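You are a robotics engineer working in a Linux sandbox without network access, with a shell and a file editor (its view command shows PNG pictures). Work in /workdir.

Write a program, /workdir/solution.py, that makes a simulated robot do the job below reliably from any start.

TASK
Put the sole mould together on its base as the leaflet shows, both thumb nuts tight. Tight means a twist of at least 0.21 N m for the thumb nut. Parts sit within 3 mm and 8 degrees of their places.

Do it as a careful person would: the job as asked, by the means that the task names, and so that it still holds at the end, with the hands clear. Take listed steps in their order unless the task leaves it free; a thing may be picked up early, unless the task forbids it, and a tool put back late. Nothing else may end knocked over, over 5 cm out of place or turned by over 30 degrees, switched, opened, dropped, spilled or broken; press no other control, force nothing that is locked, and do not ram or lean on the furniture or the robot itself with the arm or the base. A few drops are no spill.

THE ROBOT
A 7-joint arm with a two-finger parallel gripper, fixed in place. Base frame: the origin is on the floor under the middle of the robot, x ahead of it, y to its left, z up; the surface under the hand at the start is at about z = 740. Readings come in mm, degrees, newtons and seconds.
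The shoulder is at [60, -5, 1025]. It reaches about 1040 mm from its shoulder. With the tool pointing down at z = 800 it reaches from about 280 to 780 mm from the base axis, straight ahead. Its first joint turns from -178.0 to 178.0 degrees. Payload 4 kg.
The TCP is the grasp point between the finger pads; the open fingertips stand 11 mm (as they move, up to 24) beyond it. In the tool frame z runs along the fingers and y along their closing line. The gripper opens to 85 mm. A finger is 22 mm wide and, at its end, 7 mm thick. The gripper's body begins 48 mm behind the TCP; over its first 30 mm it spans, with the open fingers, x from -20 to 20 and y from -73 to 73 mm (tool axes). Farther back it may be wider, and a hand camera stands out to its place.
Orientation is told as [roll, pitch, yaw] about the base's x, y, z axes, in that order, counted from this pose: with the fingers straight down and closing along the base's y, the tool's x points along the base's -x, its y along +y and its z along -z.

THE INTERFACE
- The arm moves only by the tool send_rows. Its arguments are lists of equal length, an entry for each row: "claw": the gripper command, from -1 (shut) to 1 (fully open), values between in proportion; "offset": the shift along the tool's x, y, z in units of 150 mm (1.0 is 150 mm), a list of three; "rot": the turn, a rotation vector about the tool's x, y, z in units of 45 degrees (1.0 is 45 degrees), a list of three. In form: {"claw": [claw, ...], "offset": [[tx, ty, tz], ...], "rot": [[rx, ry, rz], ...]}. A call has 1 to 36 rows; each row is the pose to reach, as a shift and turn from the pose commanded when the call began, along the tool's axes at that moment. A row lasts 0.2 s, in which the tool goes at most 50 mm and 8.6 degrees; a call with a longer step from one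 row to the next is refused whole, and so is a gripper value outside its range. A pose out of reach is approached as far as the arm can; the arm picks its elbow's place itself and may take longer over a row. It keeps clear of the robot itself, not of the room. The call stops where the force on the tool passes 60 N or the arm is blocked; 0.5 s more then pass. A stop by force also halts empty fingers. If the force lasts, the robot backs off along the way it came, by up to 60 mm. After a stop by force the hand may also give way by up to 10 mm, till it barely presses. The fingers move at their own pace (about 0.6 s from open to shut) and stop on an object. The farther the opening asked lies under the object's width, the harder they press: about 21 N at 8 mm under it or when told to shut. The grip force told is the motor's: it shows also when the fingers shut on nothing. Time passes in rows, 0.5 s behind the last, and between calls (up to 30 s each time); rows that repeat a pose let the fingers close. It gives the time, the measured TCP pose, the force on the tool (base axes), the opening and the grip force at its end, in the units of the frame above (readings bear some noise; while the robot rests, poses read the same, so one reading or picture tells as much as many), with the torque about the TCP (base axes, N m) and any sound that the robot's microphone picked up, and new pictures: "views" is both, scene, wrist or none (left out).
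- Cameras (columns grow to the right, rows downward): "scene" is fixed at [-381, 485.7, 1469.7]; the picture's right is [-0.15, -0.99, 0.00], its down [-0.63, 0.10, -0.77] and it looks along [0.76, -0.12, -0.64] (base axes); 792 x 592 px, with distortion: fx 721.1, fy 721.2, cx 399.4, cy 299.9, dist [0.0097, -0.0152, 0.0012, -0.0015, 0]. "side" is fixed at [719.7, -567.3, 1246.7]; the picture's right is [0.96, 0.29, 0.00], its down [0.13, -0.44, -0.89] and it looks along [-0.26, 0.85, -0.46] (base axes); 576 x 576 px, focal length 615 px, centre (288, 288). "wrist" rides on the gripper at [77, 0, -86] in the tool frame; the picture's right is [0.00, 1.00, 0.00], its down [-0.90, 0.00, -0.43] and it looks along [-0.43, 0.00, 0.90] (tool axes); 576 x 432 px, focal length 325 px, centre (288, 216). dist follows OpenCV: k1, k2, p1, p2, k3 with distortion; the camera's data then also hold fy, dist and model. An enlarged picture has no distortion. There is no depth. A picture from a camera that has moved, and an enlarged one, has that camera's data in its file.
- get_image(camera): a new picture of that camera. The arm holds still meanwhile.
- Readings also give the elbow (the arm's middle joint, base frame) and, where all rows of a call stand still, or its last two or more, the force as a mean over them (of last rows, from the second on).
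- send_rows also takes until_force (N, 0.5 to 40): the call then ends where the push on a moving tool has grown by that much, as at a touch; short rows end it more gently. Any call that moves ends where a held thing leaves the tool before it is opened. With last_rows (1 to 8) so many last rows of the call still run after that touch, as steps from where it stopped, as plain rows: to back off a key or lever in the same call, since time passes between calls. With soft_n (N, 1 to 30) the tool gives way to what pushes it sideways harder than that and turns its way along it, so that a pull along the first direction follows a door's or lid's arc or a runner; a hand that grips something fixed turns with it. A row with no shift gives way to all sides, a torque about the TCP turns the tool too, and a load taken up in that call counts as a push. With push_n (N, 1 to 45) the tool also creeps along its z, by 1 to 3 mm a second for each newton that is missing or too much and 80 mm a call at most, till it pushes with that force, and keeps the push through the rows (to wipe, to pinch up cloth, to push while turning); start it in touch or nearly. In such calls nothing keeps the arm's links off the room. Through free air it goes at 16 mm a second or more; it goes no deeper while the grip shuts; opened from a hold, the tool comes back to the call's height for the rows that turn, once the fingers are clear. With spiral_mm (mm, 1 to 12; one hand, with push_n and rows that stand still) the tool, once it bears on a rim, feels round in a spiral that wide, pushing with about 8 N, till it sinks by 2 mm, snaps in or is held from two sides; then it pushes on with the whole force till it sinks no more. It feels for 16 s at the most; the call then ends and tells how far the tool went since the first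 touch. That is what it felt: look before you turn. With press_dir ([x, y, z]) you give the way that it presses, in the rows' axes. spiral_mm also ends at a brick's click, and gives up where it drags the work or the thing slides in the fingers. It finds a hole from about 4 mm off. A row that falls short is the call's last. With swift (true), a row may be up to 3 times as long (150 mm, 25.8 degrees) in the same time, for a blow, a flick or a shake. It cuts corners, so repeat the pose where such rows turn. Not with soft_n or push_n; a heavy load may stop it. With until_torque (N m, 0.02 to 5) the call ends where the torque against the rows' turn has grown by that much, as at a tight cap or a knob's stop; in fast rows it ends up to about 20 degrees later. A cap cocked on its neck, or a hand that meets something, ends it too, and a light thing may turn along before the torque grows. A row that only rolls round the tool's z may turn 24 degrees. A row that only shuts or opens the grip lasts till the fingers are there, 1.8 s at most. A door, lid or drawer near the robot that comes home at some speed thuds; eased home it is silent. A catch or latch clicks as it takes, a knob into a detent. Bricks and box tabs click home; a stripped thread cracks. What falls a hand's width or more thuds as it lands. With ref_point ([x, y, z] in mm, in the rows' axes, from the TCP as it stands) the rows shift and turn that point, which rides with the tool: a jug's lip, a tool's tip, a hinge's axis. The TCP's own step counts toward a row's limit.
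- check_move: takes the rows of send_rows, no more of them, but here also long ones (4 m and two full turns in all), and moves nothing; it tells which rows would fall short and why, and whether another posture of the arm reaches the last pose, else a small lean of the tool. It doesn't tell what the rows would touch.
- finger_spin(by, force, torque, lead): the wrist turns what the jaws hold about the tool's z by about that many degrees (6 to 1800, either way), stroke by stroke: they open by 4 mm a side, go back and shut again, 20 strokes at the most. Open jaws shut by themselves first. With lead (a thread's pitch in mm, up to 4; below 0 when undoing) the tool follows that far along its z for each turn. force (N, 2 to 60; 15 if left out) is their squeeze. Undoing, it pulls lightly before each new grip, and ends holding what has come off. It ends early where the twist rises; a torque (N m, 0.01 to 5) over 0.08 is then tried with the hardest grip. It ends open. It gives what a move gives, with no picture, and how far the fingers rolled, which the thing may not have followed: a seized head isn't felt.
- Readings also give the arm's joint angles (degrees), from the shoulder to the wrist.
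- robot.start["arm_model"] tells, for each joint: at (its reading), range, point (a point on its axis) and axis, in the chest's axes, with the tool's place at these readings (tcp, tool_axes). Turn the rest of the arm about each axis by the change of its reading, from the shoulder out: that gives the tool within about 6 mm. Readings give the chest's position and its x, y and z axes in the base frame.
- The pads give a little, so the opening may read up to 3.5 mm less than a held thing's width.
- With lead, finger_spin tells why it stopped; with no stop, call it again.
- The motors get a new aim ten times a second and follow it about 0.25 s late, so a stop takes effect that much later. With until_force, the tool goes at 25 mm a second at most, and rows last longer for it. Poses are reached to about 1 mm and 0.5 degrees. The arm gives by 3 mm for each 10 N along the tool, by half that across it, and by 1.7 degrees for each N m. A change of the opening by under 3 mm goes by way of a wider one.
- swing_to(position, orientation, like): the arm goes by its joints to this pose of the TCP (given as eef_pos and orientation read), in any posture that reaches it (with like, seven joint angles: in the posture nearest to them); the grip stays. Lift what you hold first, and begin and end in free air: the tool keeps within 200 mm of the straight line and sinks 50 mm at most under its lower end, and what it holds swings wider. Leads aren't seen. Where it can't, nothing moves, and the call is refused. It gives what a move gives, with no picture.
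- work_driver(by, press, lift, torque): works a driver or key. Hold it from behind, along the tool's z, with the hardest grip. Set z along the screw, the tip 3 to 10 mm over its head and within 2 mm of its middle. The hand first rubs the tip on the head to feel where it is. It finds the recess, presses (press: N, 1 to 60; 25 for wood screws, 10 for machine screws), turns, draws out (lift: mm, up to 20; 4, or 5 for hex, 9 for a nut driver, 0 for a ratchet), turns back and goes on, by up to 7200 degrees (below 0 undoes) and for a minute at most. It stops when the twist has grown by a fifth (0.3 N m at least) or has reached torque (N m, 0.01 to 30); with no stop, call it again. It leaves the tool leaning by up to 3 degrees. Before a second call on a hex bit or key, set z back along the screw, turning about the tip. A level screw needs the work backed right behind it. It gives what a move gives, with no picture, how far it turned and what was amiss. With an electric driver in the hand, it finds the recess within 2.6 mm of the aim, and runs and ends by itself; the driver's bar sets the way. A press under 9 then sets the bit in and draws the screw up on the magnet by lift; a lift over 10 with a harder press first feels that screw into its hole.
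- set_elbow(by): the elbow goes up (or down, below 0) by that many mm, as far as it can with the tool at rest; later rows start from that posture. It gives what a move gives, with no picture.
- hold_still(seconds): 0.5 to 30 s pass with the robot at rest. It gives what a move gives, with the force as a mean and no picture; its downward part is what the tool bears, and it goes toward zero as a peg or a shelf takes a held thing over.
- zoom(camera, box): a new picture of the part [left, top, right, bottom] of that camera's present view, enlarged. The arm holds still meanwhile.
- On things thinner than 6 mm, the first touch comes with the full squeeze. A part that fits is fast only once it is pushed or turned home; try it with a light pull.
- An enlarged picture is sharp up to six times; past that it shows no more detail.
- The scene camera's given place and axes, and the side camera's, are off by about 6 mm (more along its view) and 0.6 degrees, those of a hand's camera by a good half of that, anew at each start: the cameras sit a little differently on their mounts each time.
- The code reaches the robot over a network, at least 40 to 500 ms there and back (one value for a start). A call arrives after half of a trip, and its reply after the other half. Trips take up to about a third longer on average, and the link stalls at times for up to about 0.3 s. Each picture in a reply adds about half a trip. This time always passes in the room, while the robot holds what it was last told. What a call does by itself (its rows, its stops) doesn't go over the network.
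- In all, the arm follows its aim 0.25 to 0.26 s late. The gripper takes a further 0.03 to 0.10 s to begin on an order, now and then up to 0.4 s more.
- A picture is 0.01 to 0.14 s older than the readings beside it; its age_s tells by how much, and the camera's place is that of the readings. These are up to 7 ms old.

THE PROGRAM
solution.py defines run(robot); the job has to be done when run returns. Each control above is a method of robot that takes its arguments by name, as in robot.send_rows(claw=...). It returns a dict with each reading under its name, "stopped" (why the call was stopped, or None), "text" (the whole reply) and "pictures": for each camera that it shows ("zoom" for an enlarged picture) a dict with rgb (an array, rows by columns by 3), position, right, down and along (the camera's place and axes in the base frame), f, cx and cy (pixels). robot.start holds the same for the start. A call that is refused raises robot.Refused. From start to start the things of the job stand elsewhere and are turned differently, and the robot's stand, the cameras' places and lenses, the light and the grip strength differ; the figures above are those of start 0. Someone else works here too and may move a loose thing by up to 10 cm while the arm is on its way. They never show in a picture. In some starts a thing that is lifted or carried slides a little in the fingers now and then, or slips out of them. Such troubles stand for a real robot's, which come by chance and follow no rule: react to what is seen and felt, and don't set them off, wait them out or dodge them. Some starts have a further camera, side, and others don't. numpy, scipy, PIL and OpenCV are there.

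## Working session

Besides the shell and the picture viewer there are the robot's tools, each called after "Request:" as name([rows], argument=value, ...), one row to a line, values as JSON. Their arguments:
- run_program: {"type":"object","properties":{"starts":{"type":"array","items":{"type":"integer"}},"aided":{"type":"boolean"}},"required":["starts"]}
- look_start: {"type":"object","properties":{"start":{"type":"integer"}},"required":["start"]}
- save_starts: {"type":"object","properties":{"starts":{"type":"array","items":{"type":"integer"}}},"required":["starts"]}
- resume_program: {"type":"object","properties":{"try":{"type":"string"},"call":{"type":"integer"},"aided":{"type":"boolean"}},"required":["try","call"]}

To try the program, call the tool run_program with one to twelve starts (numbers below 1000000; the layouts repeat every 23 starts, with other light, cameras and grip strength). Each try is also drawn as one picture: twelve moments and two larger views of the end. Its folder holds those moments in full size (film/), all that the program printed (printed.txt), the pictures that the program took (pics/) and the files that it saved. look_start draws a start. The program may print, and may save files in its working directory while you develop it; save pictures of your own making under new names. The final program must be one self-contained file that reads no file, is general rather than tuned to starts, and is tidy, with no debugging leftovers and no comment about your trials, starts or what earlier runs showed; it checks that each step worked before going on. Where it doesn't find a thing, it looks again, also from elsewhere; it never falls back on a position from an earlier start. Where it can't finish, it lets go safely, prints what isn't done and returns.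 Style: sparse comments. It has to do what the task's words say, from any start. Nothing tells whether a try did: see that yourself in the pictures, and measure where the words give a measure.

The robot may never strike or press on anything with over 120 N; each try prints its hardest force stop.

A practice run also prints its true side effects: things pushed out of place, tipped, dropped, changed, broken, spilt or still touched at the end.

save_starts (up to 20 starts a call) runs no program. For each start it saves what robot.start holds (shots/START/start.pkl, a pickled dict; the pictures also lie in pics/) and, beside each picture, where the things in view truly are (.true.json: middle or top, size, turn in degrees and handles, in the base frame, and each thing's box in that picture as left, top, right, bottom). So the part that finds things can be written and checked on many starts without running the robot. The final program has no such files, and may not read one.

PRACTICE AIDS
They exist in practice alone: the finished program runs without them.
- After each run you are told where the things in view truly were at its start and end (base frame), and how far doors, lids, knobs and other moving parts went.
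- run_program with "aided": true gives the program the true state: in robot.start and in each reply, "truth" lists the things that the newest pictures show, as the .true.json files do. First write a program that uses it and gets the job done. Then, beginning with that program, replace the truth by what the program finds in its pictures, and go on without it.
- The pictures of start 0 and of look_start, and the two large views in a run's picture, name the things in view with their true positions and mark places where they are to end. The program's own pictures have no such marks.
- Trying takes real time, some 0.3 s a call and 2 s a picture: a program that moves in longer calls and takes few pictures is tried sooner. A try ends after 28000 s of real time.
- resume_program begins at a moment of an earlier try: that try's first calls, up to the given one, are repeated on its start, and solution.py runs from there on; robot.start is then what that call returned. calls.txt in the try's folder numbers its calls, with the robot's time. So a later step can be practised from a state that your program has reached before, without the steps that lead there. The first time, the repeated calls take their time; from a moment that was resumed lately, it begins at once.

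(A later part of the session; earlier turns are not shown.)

```bash
cd /workdir/dev; cat c_shapes.py d_vision.py
```

```text
# ---------------------------------------------------------------- parts

def disc(r, x=0.0, y=0.0):
    a = (np.arange(48) + 0.5) * np.pi / 24
    return np.c_[x + r * np.cos(a), y + r * np.sin(a)]


def slab(length, width, r, x=0.0, y=0.0):
    return disc(r, x, y) + np.sign(disc(1)) * [length / 2 - r, width / 2 - r]


def pairs(*numbers):
    return np.reshape(numbers, (-1, 2)).astype(float)


def lifted(xy, z):
    return np.c_[xy, np.full(len(xy), float(z))]


def trace(polygon):
    """Points spread along a closed polygon, and the outward normals there."""
    sides = np.roll(polygon, -1, 0) - polygon
    ends = np.r_[0, np.cumsum(norm(sides))]
    count = int(np.clip(ends[-1], 20, 70 + ends[-1] / 5))
    at = (np.arange(count) + 0.5) * ends[-1] / count
    i = np.searchsorted(ends, at) - 1
    along = sides[i] / norm(sides[i])[:, None]
    sense = np.sign(cv2.contourArea(polygon.astype(np.float32), True))
    return polygon[i] + along * (at - ends[i])[:, None], sense * along[:, ::-1] * [1, -1]


class Prism:
    """An upright piece of a part; holes are (x, y, radius), marks are polygons on its top alone."""

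    def __init__(self, outline, low, high, holes=(), marks=(), shows='top sides foot'):
        self.outline, self.low, self.high, self.shows = outline, low, high, shows
        self.holes = [disc(r, x, y) for x, y, r in holes]
        self.rim = trace(outline)
        self.inner = [trace(p) for p in [*self.holes, *marks]]
        sides = np.roll(outline, -1, 0) - outline
        self.walls = sides[:, ::-1] * [1, -1] / norm(sides)[:, None] * np.sign(cv2.contourArea(outline.astype(np.float32), True))
        self.sharp = (self.walls * np.roll(self.walls, 1, 0)).sum(1) < 0.7
        self.corners = np.vstack([lifted(outline, low), lifted(outline, high)])
        self.levels = np.linspace(low, high, 2 + int((high - low) / 2.5))

    def edges(self, eye):
        """Points, directions and kinds (0 rim, 1 hole or mark, 2 side) of the edges turned to the eye."""
        (xy, out), far, lines = self.rim, norm(eye), []
        wall = ((eye[:2] - xy) * out).sum(1) * max(self.high - self.low, 6 * (eye[2] < 0.7 * far)) > 1.5 * far
        for name, z, rise, inner in (('top', self.high, eye[2] - self.high, self.inner),
                                     ('foot', self.low, self.low - eye[2], self.inner[:len(self.holes)])):
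            if name in self.shows:
                lines.append((xy, out, z, 0) if rise > 0 else (xy[wall], out[wall], z, 2))
            lines += [(p, n, z, 1) for p, n in inner if rise > 0.3 * far]
        rows = [np.column_stack([lifted(p, z), -n[:, 1], n[:, 0], np.tile([0, kind], (len(p), 1))]) for p, n, z, kind in lines]
        if 'sides' in self.shows and norm(eye[:2]) > (0.6 if self.sharp.any() else 0.25) * far:
            facing = ((eye[:2] - self.outline) * self.walls).sum(1) > 0
            uprights = self.outline[(facing != np.roll(facing, 1)) | (facing & self.sharp)]
            rows += [[(x, y, z, 0, 0, 1, 2) for z in np.arange(self.low + 1, self.high - 0.5, 1.5)] for x, y in uprights]
        return np.vstack([np.zeros((0, 7)), *rows])


class Shape:
    """A kind of part, its origin on its underside. Its face is the prism that it is known by.

    Grips are (x, y, closing direction, width, height of the fingertips); turns counts its equal headings,
    0 for a round part; entry is how high over its seat it meets its guides.
    """

    def __init__(self, name, colour, prisms, grips=(), entry=0, turns=1, face=0, spot=None):
        self.name, self.colour, self.grips, self.entry, self.turns, self.spot = name, colour, grips, entry, turns, spot
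        self.face = prisms[face]
        self.prisms = sorted(prisms, key=lambda p: -p.high)
        self.height = self.prisms[0].high
        self.drop = max([0] + [-grip[4] for grip in grips])
        self.reach = max(norm(p.outline).max() for p in prisms)
        grid = np.linspace(-self.reach, self.reach, 25 if self.reach > 50 else 13)
        depth = {(x, y): min([cv2.pointPolygonTest(self.face.outline.astype(np.float32), (x, y), True)] +
                             [-cv2.pointPolygonTest(h.astype(np.float32), (x, y), True) for h in self.face.holes])
                 for x in grid for y in grid}
        self.skin = np.array([p for p, d in depth.items() if d > 1.2])
        self.corners = np.vstack([p.corners for p in prisms])
        self.middle = np.array([*self.skin.mean(0), self.height / 2])
        self.size = norm(self.corners - self.middle).max()
        self.surface = np.vstack([lifted(self.skin, z) for z in (self.face.low, self.face.high)] +
                                 [lifted(p.rim[0][::2], z) for p in prisms for z in np.linspace(p.low, p.high, 2 + int(p.high - p.low) // 6)])


def sole_piece(name, x, y, outline, holes, grips, entry=12, colour='grey', height=12):
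    """A flat part that is given in the base's axes, and its place on the base."""
    prism = Prism(outline - [x, y], 0, height, [(a - x, b - y, r) for a, b, r in holes])
    shape = Shape(name, colour, [prism], [(a - x, b - y, *rest) for a, b, *rest in grips], entry)
    shape.seat = shift(x, y)
    return shape


PIN_HOLES = [(x, y) for x in (-74, 74) for y in (-36, 36)]
STUDS = [(-104, 0), (104, 0)]
DOWELS = [(-61, -2, 18.7), (-47, -2, 18.7), (-27, -7, 8.7), (-3, 6, 8.7), (22, 14, 8.7), (22, -14, 8.7),
          (51, 13, 8.7), (51, -7, 8.7)]
PLATE = 20.0
PRINTS = {'grey': slab(78, 10, 1, 0, -55.5), 'brass': pairs(104, -43, 104, -57, 124, -50)}

BASE = Shape('base', 'navy', [
    Prism(slab(256, 124, 3), 0, PLATE, [(x, y, 5.3) for x, y in PIN_HOLES], [PRINTS['brass']]),
    *[Prism(disc(3.9, x, y), PLATE, PLATE + 52, shows='') for x, y in STUDS],
    *[Prism(disc(2.5, x, y), PLATE, PLATE + h, shows='') for x, y, h in DOWELS]], spot=(110, -50, 'brass'))
HEEL = sole_piece('heel insert', -55, -2, pairs(
    -70.4, 10.7, -72.1, 8.6, -73.7, 5.6, -74.8, 1.8, -75.2, -1.5, -75.1, -3.5, -73.8, -8.6, -72.3, -11.9, -69.9, -14.8,
    -66.9, -17.1, -62.8, -19, -55.6, -20.6, -49.3, -21.1, -34.7, -20.9, -34.7, 15.1, -40.9, 16.5, -48.4, 17.3,
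    -51.8, 17.3, -59.2, 16.2, -62.5, 15.4, -67, 13.4),
    [(-61, -2, 3), (-47, -2, 3)], [(-49, -1.9, 90, 38.4, 2.5), (-55, -2, 0, 40.5, 2.5)], 19)
WAIST = sole_piece('waist insert', -15, -3, pairs(
    3, 20, -3.8, 15.7, -7.3, 13.9, -11.1, 12.6, -15, 11.8, -19, 11.6, -22.5, 11.9, -33.3, 14.3, -33.3, -20.9,
    -26.3, -20.9, -18.8, -21.8, -7.7, -23.7, 3, -26.1),
    [(-27, -7, 3), (-3, 6, 3), (-15, -2, 6.6)], [(-21.5, -4.3, 85, 36, 2.5), (-15.15, -3, 0, 36.3, 2.5)])
BALL = sole_piece('ball insert', 22, 0, pairs(
    39.4, 28.5, 32.8, 28.4, 18.4, 26.6, 13.9, 25.5, 10.3, 24.1, 7.1, 22.5, 4.6, 20.9, 4.6, -26.6, 10.6, -27.9,
    13.8, -28.2, 18.3, -28.2, 33, -26.6, 39.4, -25.2),
    [(22, 14, 3), (22, -14, 3)], [(24, -0.2, 97, 54.7, 2.5), (22, 0, 0, 34.8, 2.5)])
TOE = sole_piece('toe insert', 58, 2, pairs(
    65.7, 22.6, 60.6, 24.8, 55.2, 26.3, 44.1, 28, 41, 28.2, 41, -24.6, 45, -23.1, 51, -20.4, 55.1, -18.3, 58.9, -16,
    62.4, -13.5, 65.9, -10.6, 68.8, -7.6, 71.5, -3.9, 73.7, 1.1, 74.8, 4.7, 75.2, 6.5, 75.2, 9.1, 73.7, 13.9,
    71.8, 17.4, 69.2, 20.3),
    [(51, 13, 3), (51, -7, 3)], [(58.1, 6, 0, 34.2, 2.5), (45.1, 1.3, 81, 52.2, 2.5)])
RED = sole_piece('red side frame', 0, 36, pairs(
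    -90, 48, -90, 0.7, -77, 0.7, -75, 6.6, -72.6, 10.6, -68.1, 14.5, -62.1, 17.1, -56.1, 18.2, -48.1, 18.6, -38.1, 17.4,
    -23.1, 13.7, -19.1, 13.3, -15.1, 13.5, -11.2, 14.4, -8.2, 15.6, 6.8, 24.3, 12.9, 26.9, 17.9, 28.1, 34.9, 30.2,
    39.9, 30.3, 55.9, 27.9, 62.9, 25.6, 67, 23.7, 69.9, 21.7, 73.4, 17.8, 75, 14.8, 76.7, 9.8, 76.7, 5.8, 75.6, 0.7,
    90, 0.7, 90, 48),
    [(-74, 36, 5.8), (74, 36, 5.8)], [(-16, 30.65, 90, 34.7, 14.5)], 36, 'red', 24)
BLUE = sole_piece('blue side frame', 0, -36, pairs(
    90, -48, 90, -0.9, 75, -0.9, 72.9, -5.3, 70.8, -8.3, 67.2, -12.1, 64.4, -14.5, 56.4, -19.8, 44.3, -25.5,
    39.3, -27.2, 33.3, -28.5, 17.2, -30.2, 10.2, -29.6, -3.7, -26.3, -22.8, -23.2, -29.9, -22.9, -51.8, -23.1,
    -55.8, -22.6, -62.8, -21.1, -65.8, -19.8, -70.7, -16.4, -73.3, -13.5, -75.4, -9.5, -76.7, -4.5, -77, -0.9,
    -90, -0.9, -90, -48),
    [(-74, -36, 5.8), (74, -36, 5.8)], [(17, -38.5, 90, 19.2, 14)], 36, 'blue', 24)
CORE = Shape('heel core', 'orange', [Prism(slab(27.6, 19.6, 5), 0, 9, [(-7, 0, 3.1), (7, 0, 3.1)])],
             [(0, 0, 90, 19.6, 2), (0, 0, 0, 27.6, 2)], 7, turns=2)
LID = Shape('lid', 'grey', [
    Prism(slab(236, 96, 4), 0, 8, [(x, y, 5.7) for x, y in PIN_HOLES] + [(x, y, 5.2) for x, y in STUDS]),
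    Prism(slab(60, 32, 4), 8, 24, [(0, 0, 5.57)])], [(0, 0, 90, 32, 10.5), (0, 0, 0, 60, 10.5)], 28, turns=2)
PLUG = Shape('size plug', 'brass', [Prism(disc(5.6), 20, 20.8, shows='top'), Prism(disc(5.85), 0.6, 20, shows='sides foot')],
             [(0, 0, 0, 11.8, 13.5)], 12, turns=0)
PIN = Shape('guide pin', 'grey', [Prism(disc(3.6), 48, 51, shows='top'), Prism(disc(5), 2, 48, shows='sides foot')],
            [(0, 0, 0, 10, 33)], 15, turns=0)
BUSH = Shape('sprue bush', 'brass', [Prism(disc(10.8), 14.8, 25.6, marks=[disc(5.7)]), Prism(disc(4.8), 0.3, 14, shows='sides foot')],
             [(0, 0, 0, 22, 16)], 14, turns=0)
WASHER = Shape('washer', 'grey', [Prism(disc(11), 0, 4, [(0, 0, 4.4)], shows='top foot')],
               [(0, 0, 0, 22, -1.5), (0, 0, 0, 22, 0.7)], 20, turns=0)
NUT = Shape('thumb nut', 'black', [Prism(disc(14.05), 6, 16, [(0, 0, 4.3)]), Prism(disc(10), 0, 6, [(0, 0, 4.3)], shows='foot')],
            [(0, 0, 0, 28, 4)], 10, turns=0)
RACK = Shape('rack', 'wood', [Prism(slab(200, 100, 4), 0, 20, [(75, -25, 6)]),
                              *[Prism(slab(10, 32, 1, x, -25), 20, 27.2, shows='') for x in (-49, 11)]])
REVERSIBLE = (CORE, WASHER)
RACKED = {PIN: [(x, 25, 4) for x in (-75, -25, 25, 75)], WASHER: [(x, -25, 27.3) for x in (-49, 11)]}

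# In the leaflet's order: the part, the part that takes it, and its seat there.
STEPS = [(WAIST, BASE, raised(WAIST.seat, PLATE)), (HEEL, BASE, raised(HEEL.seat, PLATE)),
         (TOE, BASE, raised(TOE.seat, PLATE)), (BALL, BASE, raised(BALL.seat, PLATE)),
         (CORE, BASE, shift(-54, -2, PLATE + 12)), (PLUG, WAIST, shift(0, 1, 0)),
         *[(PIN, BASE, shift(x, y, 4.7)) for x, y in PIN_HOLES],
         (BLUE, BASE, raised(BLUE.seat, PLATE)), (RED, BASE, raised(RED.seat, PLATE)),
         (LID, BASE, shift(z=PLATE + 24)), (BUSH, LID, shift(z=10)),
         *[(WASHER, BASE, shift(x, y, PLATE + 32)) for x, y in STUDS],
         *[(NUT, BASE, shift(x, y, PLATE + 36)) for x, y in STUDS]]


# ---------------------------------------------------------------- vision

CAMERA = shift(76.7, 0, -86.5) @ turn(y=-25.5) @ turn(z=90)
# log(red / green), log(blue / green), tolerance, least and most brightness against the table
COLOURS = {'table': (-0.19, -0.13, 0.11, 0.2, 3), 'grey': (0.01, 0.04, 0.16, 0.55, 9), 'navy': (-0.06, 0.17, 0.16, 0, 0.9),
           'black': (0, 0.1, 0.2, 0, 0.7), 'blue': (-0.33, 0.33, 0.22, 0, 9), 'red': (0.7, -0.06, 0.3, 0, 9),
           'orange': (0.55, -0.55, 0.27, 0, 9), 'brass': (0.15, -0.8, 0.42, 0, 9), 'wood': (0.27, -0.3, 0.18, 0, 9)}
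LEVEL = np.array([30, 30, 0.001, 0.001, 0.001, 20])
FREE = np.array([10, 10, 10, 20, 20, 20])
NUDGES = [screw(step) for step in 0.01 * np.eye(6)]


def block(*spans):
    """Corners of a block from (half x, least y, most y, z) cross-sections."""
    return np.array([(x, y, z) for half, a, b, z in spans for x in (-half, half) for y in (a, b)], float)


def finger_blocks(width):
    y, tip = width / 2, tip_reach(width)
    blocks = [block((11, y, y + 7.5, tip), (11, y, y + 13, tip - 38)),
              block((14, y + 3, y + 19, tip - 34), (20, 8 + y / 3, 52 + y / 2, -62))]
    return blocks + [b * [1, -1, 1] for b in blocks]


def sample(image, uv, border=0):
    count = uv.size // 2
    places = np.resize(np.clip(uv - 0.5, -9, 9999).astype(np.float32), (count // 256 + 1, 256, 2))
    values = cv2.remap(image, places, None, cv2.INTER_LINEAR, borderValue=border)
    return values.reshape(-1, *image.shape[2:])[:count].reshape(uv.shape[:-1] + image.shape[2:])


class View:
    """A picture of the hand's camera. The mount is the camera's true place against its told one."""
    tolerance = 0.65

    def __init__(self, picture, width, mount, light=None):
        self.told = np.eye(4)
        self.told[:3] = np.c_[picture['right'], picture['down'], picture['along'], picture['position']]
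        self.f, self.centre, self.width = picture['f'], np.array([picture['cx'], picture['cy']]), width
        rgb = picture['rgb'].astype(np.float32) + 4
        self.size = np.array(rgb.shape[1::-1])
        self.glow = cv2.GaussianBlur((rgb / 128) ** 2.2, (0, 0), 0.8)
        soft = np.log(cv2.GaussianBlur(rgb, (0, 0), 1.2))
        self.chroma = np.dstack([soft[..., 0] - soft[..., 1], soft[..., 2] - soft[..., 1], soft[..., 1]])
        green = (self.chroma[..., :2].max(2) < -0.03) & (self.chroma[..., :2].sum(2) < -0.2)
        self.light = np.array([-0.19, -0.13, 4.9]) if light is None else light.copy()
        if green.mean() > 0.15:
            self.light = np.median(self.chroma[green], axis=0)
        self.masks = {}
        self.remount(mount)

    def remount(self, mount):
        self.pose = self.told @ mount
        self.eye = self.pose[:3, 3]
        self.tool = self.told @ inv(CAMERA)
        self.hand = np.zeros(self.size[::-1], np.uint8)
        for corners in finger_blocks(self.width):
            cv2.fillConvexPoly(self.hand, cv2.convexHull(self.project(apply(self.tool, corners)).astype(np.int32)), 1)

    def project(self, points):
        local = (points - self.eye) @ self.pose[:3, :3]
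        return self.centre + self.f * local[..., :2] / np.maximum(local[..., 2:], 10)

    def ground(self, uv, z):
        rays = np.c_[(uv - self.centre) / self.f, np.ones(len(uv))] @ self.pose[:3, :3].T
        return self.eye + rays * (z - self.eye[2]) / np.minimum(rays[:, 2:], -0.2)

    def colour(self, name):
        if name not in self.masks:
            a, b, tolerance, least, most = COLOURS[name]
            c = self.chroma - (self.light - [*COLOURS['table'][:2], 0]).astype(np.float32)
            near, bright = np.hypot(c[..., 0] - a, np.maximum(c[..., 1], -0.9) - b) < tolerance, np.exp(c[..., 2])
            self.masks[name] = near & (bright > least) & (bright < most)
        return (self.masks[name] & (self.hand == 0)).astype(np.float32)

    def cover(self, mask, prism, T):
        for z in prism.levels:
            cv2.fillPoly(mask, [self.project(apply(T, lifted(prism.outline, z))).astype(np.int32)], 1)

    def skyline(self, things):
        """For each pixel, the height at which the fingers or one of these things block the view."""
        heights = np.zeros(self.size[::-1], np.float32)
        layers = [apply(t.pose, lifted(p.outline, z)) for t in things for p in t.shape.prisms for z in p.levels]
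        for layer in sorted(layers, key=lambda layer: layer[:, 2].mean()):
            cv2.fillPoly(heights, [self.project(layer).astype(np.int32)], layer[:, 2].mean())
        return np.maximum(heights, self.hand * np.float32(9999))

    def hidden(self, bodies=(), above=0):
        """The pixels taken up by the fingers and by the pieces of these things that rise above a height."""
        mask = self.hand.copy()
        for body in bodies:
            for prism in body.shape.prisms:
                if apply(body.pose, prism.corners)[:, 2].max() > above:
                    self.cover(mask, prism, body.pose)
        return cv2.dilate(mask, np.ones((5, 5), np.uint8))

    def edges(self, shape, T, hidden, floor=0):
        """The shape's edges that are in sight above the floor, and the share of its rims and holes they make up."""
        mask, eye, rows, total = hidden.copy(), apply(inv(T), self.eye), [], 0
        kinds = 2 if slant(T) < 45 else 3
        for prism in sorted(shape.prisms, key=lambda p: abs(np.clip(eye[2], p.low, p.high) - eye[2])):
            edges = prism.edges(eye)
            points = apply(T, edges[:, :3])
            uv = self.project(points)
            inside = (uv > 3).all(1) & (uv < self.size - 3).all(1)
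            rows.append(edges[inside & (sample(mask, uv, 1) == 0) & (points[:, 2] > floor)])
            total += (edges[:, 6] < kinds).sum()
            self.cover(mask, prism, T)
        rows = np.vstack(rows)
        return rows, (rows[:, 6] < kinds).sum() / max(total, 1)

    def nearest_edges(self, points, directions, span):
        """For each point, the picture's edge across its direction: place, normal and whether there is one."""
        uv = self.project(points)
        along = self.project(points + 0.01 * directions) - uv
        along /= norm(along)[:, None] + 1e-12
        normals = along[:, ::-1] * [-1, 1]
        steps = np.arange(-span - 1, span + 1.01, 0.5)
        line = uv[:, None] + normals[:, None] * steps[:, None]
        strips = [sample(self.glow, np.clip(line + k * along[:, None], 0.5, self.size - 0.5)) for k in (-1, 0, 1)]
        profile = sum(strips) / 3
        slope = norm(profile[:, 2:] - profile[:, :-2]) / 1.73
        askew = norm(strips[2] - strips[0])[:, 2:-2] / 3.46
        before, here, after = slope[:, :-2], slope[:, 1:-1], slope[:, 2:]
        contrast = 41 * here / profile[:, 2:-2].mean(2) ** 0.77
        peak = (here >= before) & (here > after) & (contrast > 2) & (askew < 0.6 * here)
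        merit = peak * np.sqrt(np.minimum(contrast, 25)) * np.exp(-0.5 * (steps[2:-2] / span) ** 2)
        i = np.arange(len(uv)), merit.argmax(1)
        offset = steps[2:-2][i[1]] + 0.25 * (before - after)[i] / np.minimum((before + after - 2 * here)[i], -1e-9)
        found = peak[i]
        return uv + normals * np.where(found, offset, 0)[:, None], normals, found


class Match:
    """A shape's edges in a view, each with the picture's nearest edge within some pixels."""

    def __init__(self, view, hidden, shape, T, floor, span, stage):
        self.view, self.scale = view, view.f / norm(T[:3, 3] - view.eye)
        self.pixels = np.geomspace(max(span * self.scale, 2.5), max(1.35 + view.tolerance, 0.6 * self.scale), 4)[stage]
        edges, self.seen = view.edges(shape, T, hidden, floor)
        self.points, self.kinds = edges[:, :3], edges[:, 6]
        if len(edges):
            self.marks, self.normals, self.found = view.nearest_edges(
                apply(T, self.points), edges[:, 3:6] @ T[:3, :3].T, self.pixels)

    def miss(self, T):
        return ((self.view.project(apply(T, self.points)) - self.marks) * self.normals).sum(1)

    def good(self, T):
        return self.found & (abs(self.miss(T)) < self.view.tolerance + 0.25 * self.scale)


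class Fit:
    """A shape's pose drawn onto the edges in a view and in more (view, hidden) pairs.

    Slack is how far it may stray, in its own axes.
    """

    def __init__(self, view, shape, guess, slack=LEVEL, hidden=None, span=3.0, floor=0, more=()):
        sights = [(view, view.hidden() if hidden is None else hidden), *more]
        stiffness = np.diag(1 / np.square(np.array(slack, float) * [1, 1, 1, 1, 1, 1 if shape.turns else 1e-4]))
        self.shape, self.view, self.pose, self.quality, self.support = shape, view, guess, 0.0, 0.0
        for stage in range(4):
            matches = [Match(*sight, shape, self.pose, floor, span, stage) for sight in sights]
            self.seen, self.matches = np.mean([m.seen for m in matches]), [m for m in matches if len(m.points) >= 10]
            if not self.matches:
                return
            found, pixels = self.join(lambda m: m.found), self.join(lambda m: m.pixels + 0 * m.kinds)
            for _ in range(4):
                miss = self.miss(self.pose)
                slopes = np.array([self.miss(self.pose @ nudge) - miss for nudge in NUDGES]) / 0.01
                weighted = slopes * found / (1 + (4 * miss / pixels) ** 2)
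                strayed = unscrew(inv(guess) @ self.pose)
                self.pose = self.pose @ screw(-np.linalg.solve(weighted @ slopes.T + stiffness,
                                                               weighted @ miss + stiffness @ strayed))
        good, kinds = self.join(lambda m: m.good(self.pose)), self.join(lambda m: m.kinds)
        shares = [good[kinds == kind].mean() for kind in (0, 1) if (kinds == kind).sum() > 8]
        self.support = good.mean()
        self.quality = float(np.mean(shares) + min(shares)) / 2 if shares else 0.0

    def join(self, values):
        return np.concatenate([values(match) for match in self.matches])

    def miss(self, T):
        return self.join(lambda m: m.miss(T))

    def tint(self, colour, xy, z):
        uv = self.view.project(apply(self.pose, lifted(xy, z)))
        seen = sample(self.view.hand, uv, 1) == 0
        return sample(self.view.colour(colour), uv)[seen].mean() if seen.any() else 0.5

    def looks_right(self):
        shape = self.shape
        spot = not shape.spot or self.tint(shape.spot[2], disc(1.5, *shape.spot[:2]), shape.face.high) > 0.6
        return spot and self.tint(shape.colour, shape.skin, shape.face.high) > 0.5


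def plan_view(view, low, high, cell, z):
    """A grid on the height z, and where its points are in the picture."""
    grid = np.dstack(np.meshgrid(*(np.arange(a, b + cell, cell) for a, b in zip(low, high)), [z]))
    return grid[..., :2], view.project(grid)


def likely_places(view, shape, z, cell, near, within):
    """Groups of places that have the shape's colour and, in a wide search, the table or the rack round them."""
    top = z + shape.face.high
    corners = view.ground(view.size * pairs(0, 0, 1, 0, 0, 1, 1, 1), top)[:, :2]
    low, high = np.maximum(corners.min(0), view.eye[:2] - 450), np.minimum(corners.max(0), view.eye[:2] + 450)
    xy, uv = plan_view(view, low, high, 2 * cell, top)
    window = (2 * int(min(shape.reach * 0.3, 15) / cell) + 1,) * 2
    likely = cv2.blur(sample(view.colour(shape.colour), uv), window) > (0.6 if len(shape.skin) > 150 else 0.3)
    if near is not None:
        likely &= norm(xy - near[:2]) < within
    if within > 30 and likely.any():
        ring = view.project(lifted(disc(shape.reach + 12)[::3], 0) + lifted(xy[likely], top)[:, None])
        clear = view.colour('table') + view.colour('wood') + view.hand * np.float32(0.4)
        likely[likely] = sample(clear, ring, 0.4).mean(1) > 0.45
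    count, groups = cv2.connectedComponents(cv2.dilate(likely.astype(np.uint8), np.ones((3, 3))))
    return [xy[groups == k] for k in range(1, count)]


def edge_maps(tone, seen, width):
    """For twelve directions of the normal, how well an edge runs by each pixel."""
    gx, gy = (cv2.Sobel(tone, cv2.CV_32F, k, 1 - k) / 8 for k in (1, 0))
    xx, xy, yy = (gx * gx).sum(2), (gx * gy).sum(2), (gy * gy).sum(2)
    angle, strength, square = np.arctan2(2 * xy, xx - yy) / 2, np.sqrt(xx + yy), np.ones((3, 3))
    strength = (strength > 0.75 * cv2.dilate(strength, square)) * np.clip((strength - 2) / 6, 0, 1) * cv2.erode(seen, square)
    maps = [cv2.dilate(strength * cv2.pow(np.cos(angle - k * np.pi / 12), 12), np.ones((width, width))) for k in range(12)]
    return np.array([np.maximum(cv2.GaussianBlur(m, (width, width), 0), 0.4 * (1 - seen)) for m in maps])


def level_matches(view, shape, z, cell, places):
    """The level poses at these places that agree best with the picture's edges and colours."""
    top, margin = z + shape.face.high, cell * (int(shape.reach / cell) + 4)
    low = places.min(0) - margin
    xy, uv = plan_view(view, low, places.max(0) + margin, cell, top)
    stride = np.array([1, xy.shape[1]])
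    at = np.round((places - low) / cell).astype(int) @ stride
    seen = 1 - sample(view.hidden().astype(np.float32), uv, 1)
    skin = np.maximum(sample(view.colour(shape.colour), uv), 0.5 * (1 - seen)).ravel()
    blur = max(0.3, 0.4 * cell * view.f / (view.eye[2] - top))
    tone = 170 * sample(cv2.GaussianBlur(view.glow, (0, 0), blur), uv) ** 0.25
    answers = edge_maps(tone, seen, 3).reshape(12, -1)

    def cells(xy, yaw):
        return np.round(xy @ turn(z=yaw)[:2, :2].T / cell).astype(int) @ stride

    def response(lines, yaw, spots):
        xy, normals = (np.vstack(part) for part in zip(*lines))
        xy, normals = xy[::1 + len(xy) // 40], normals[::1 + len(xy) // 40]
        bins = np.round(np.arctan2(normals[:, 1], normals[:, 0]) * 12 / np.pi + yaw / 15).astype(int) % 12
        return answers[bins, spots[:, None] + cells(xy, yaw)].mean(1)

    scored = []
    for yaw in np.arange(0, 360 / shape.turns, min(12, 130 * cell / shape.reach)) if shape.turns else [0.0]:
        tint = skin[at[:, None] + cells(shape.skin[::1 + len(shape.skin) // 20], yaw)].mean(1)
        keep = np.flatnonzero(tint > 0.6)
        if not len(keep):
            continue
        score = response([shape.face.rim], yaw, at[keep])
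        if shape.face.inner:
            score = 0.6 * score + 0.4 * response(shape.face.inner, yaw, at[keep])
        score *= 0.6 + 0.4 * tint[keep]
        scored += [(score[i], *places[keep[i]], yaw) for i in np.argsort(-score)[:20] if score[i] > 0.4]
    best = []
    for score, x, y, yaw in sorted(scored, reverse=True):
        if len(best) < 4 and all(np.hypot(x - a, y - b) > 5 * cell or abs(wrap((yaw - c) * shape.turns)) > 30
                                 for _, a, b, c in best):
            best.append((score, x, y, yaw))
    return [flat(x, y, z, yaw) for score, x, y, yaw in best if score > 0.75 * best[0][0]]


def find(view, shape, z, slack=LEVEL, near=None, within=np.inf, hidden=None, floor=0):
    """The fits of the shape standing on the height z, the surest first."""
    cell, hidden = 2.0 if shape.reach > 50 else 1.0, view.hidden() if hidden is None else hidden
    guesses = [T for places in likely_places(view, shape, z, cell, near, within)
               for T in level_matches(view, shape, z, cell, places)]
    fits = [Fit(view, shape, T, slack, hidden, floor=floor) for T in guesses]
    return sorted((f for f in fits if f.quality > 0.55 and f.seen > 0.5 and f.looks_right()), key=lambda f: -f.quality)


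def calibrate(fits):
    """The camera's mount and the base's pose that agree best with fits of the base from several sides."""
    first = fits[0].pose

    def base(v):
        return flat(*first[:3, 3] + v[6:9], heading(first) + v[9])

    def misses(v):
        for fit in fits:
            fit.view.pose = fit.view.told @ screw(v)
            fit.view.eye = fit.view.pose[:3, 3]
        return np.concatenate([*[fit.miss(base(v))[fit.matches[0].found] for fit in fits], v[:6] / [15, 15, 15, 2, 2, 2]])

    v = least_squares(misses, least_squares(misses, np.zeros(10), loss='soft_l1').x, loss='cauchy', f_scale=0.5).x
    return screw(v), base(v), np.median(abs(misses(v)))
```

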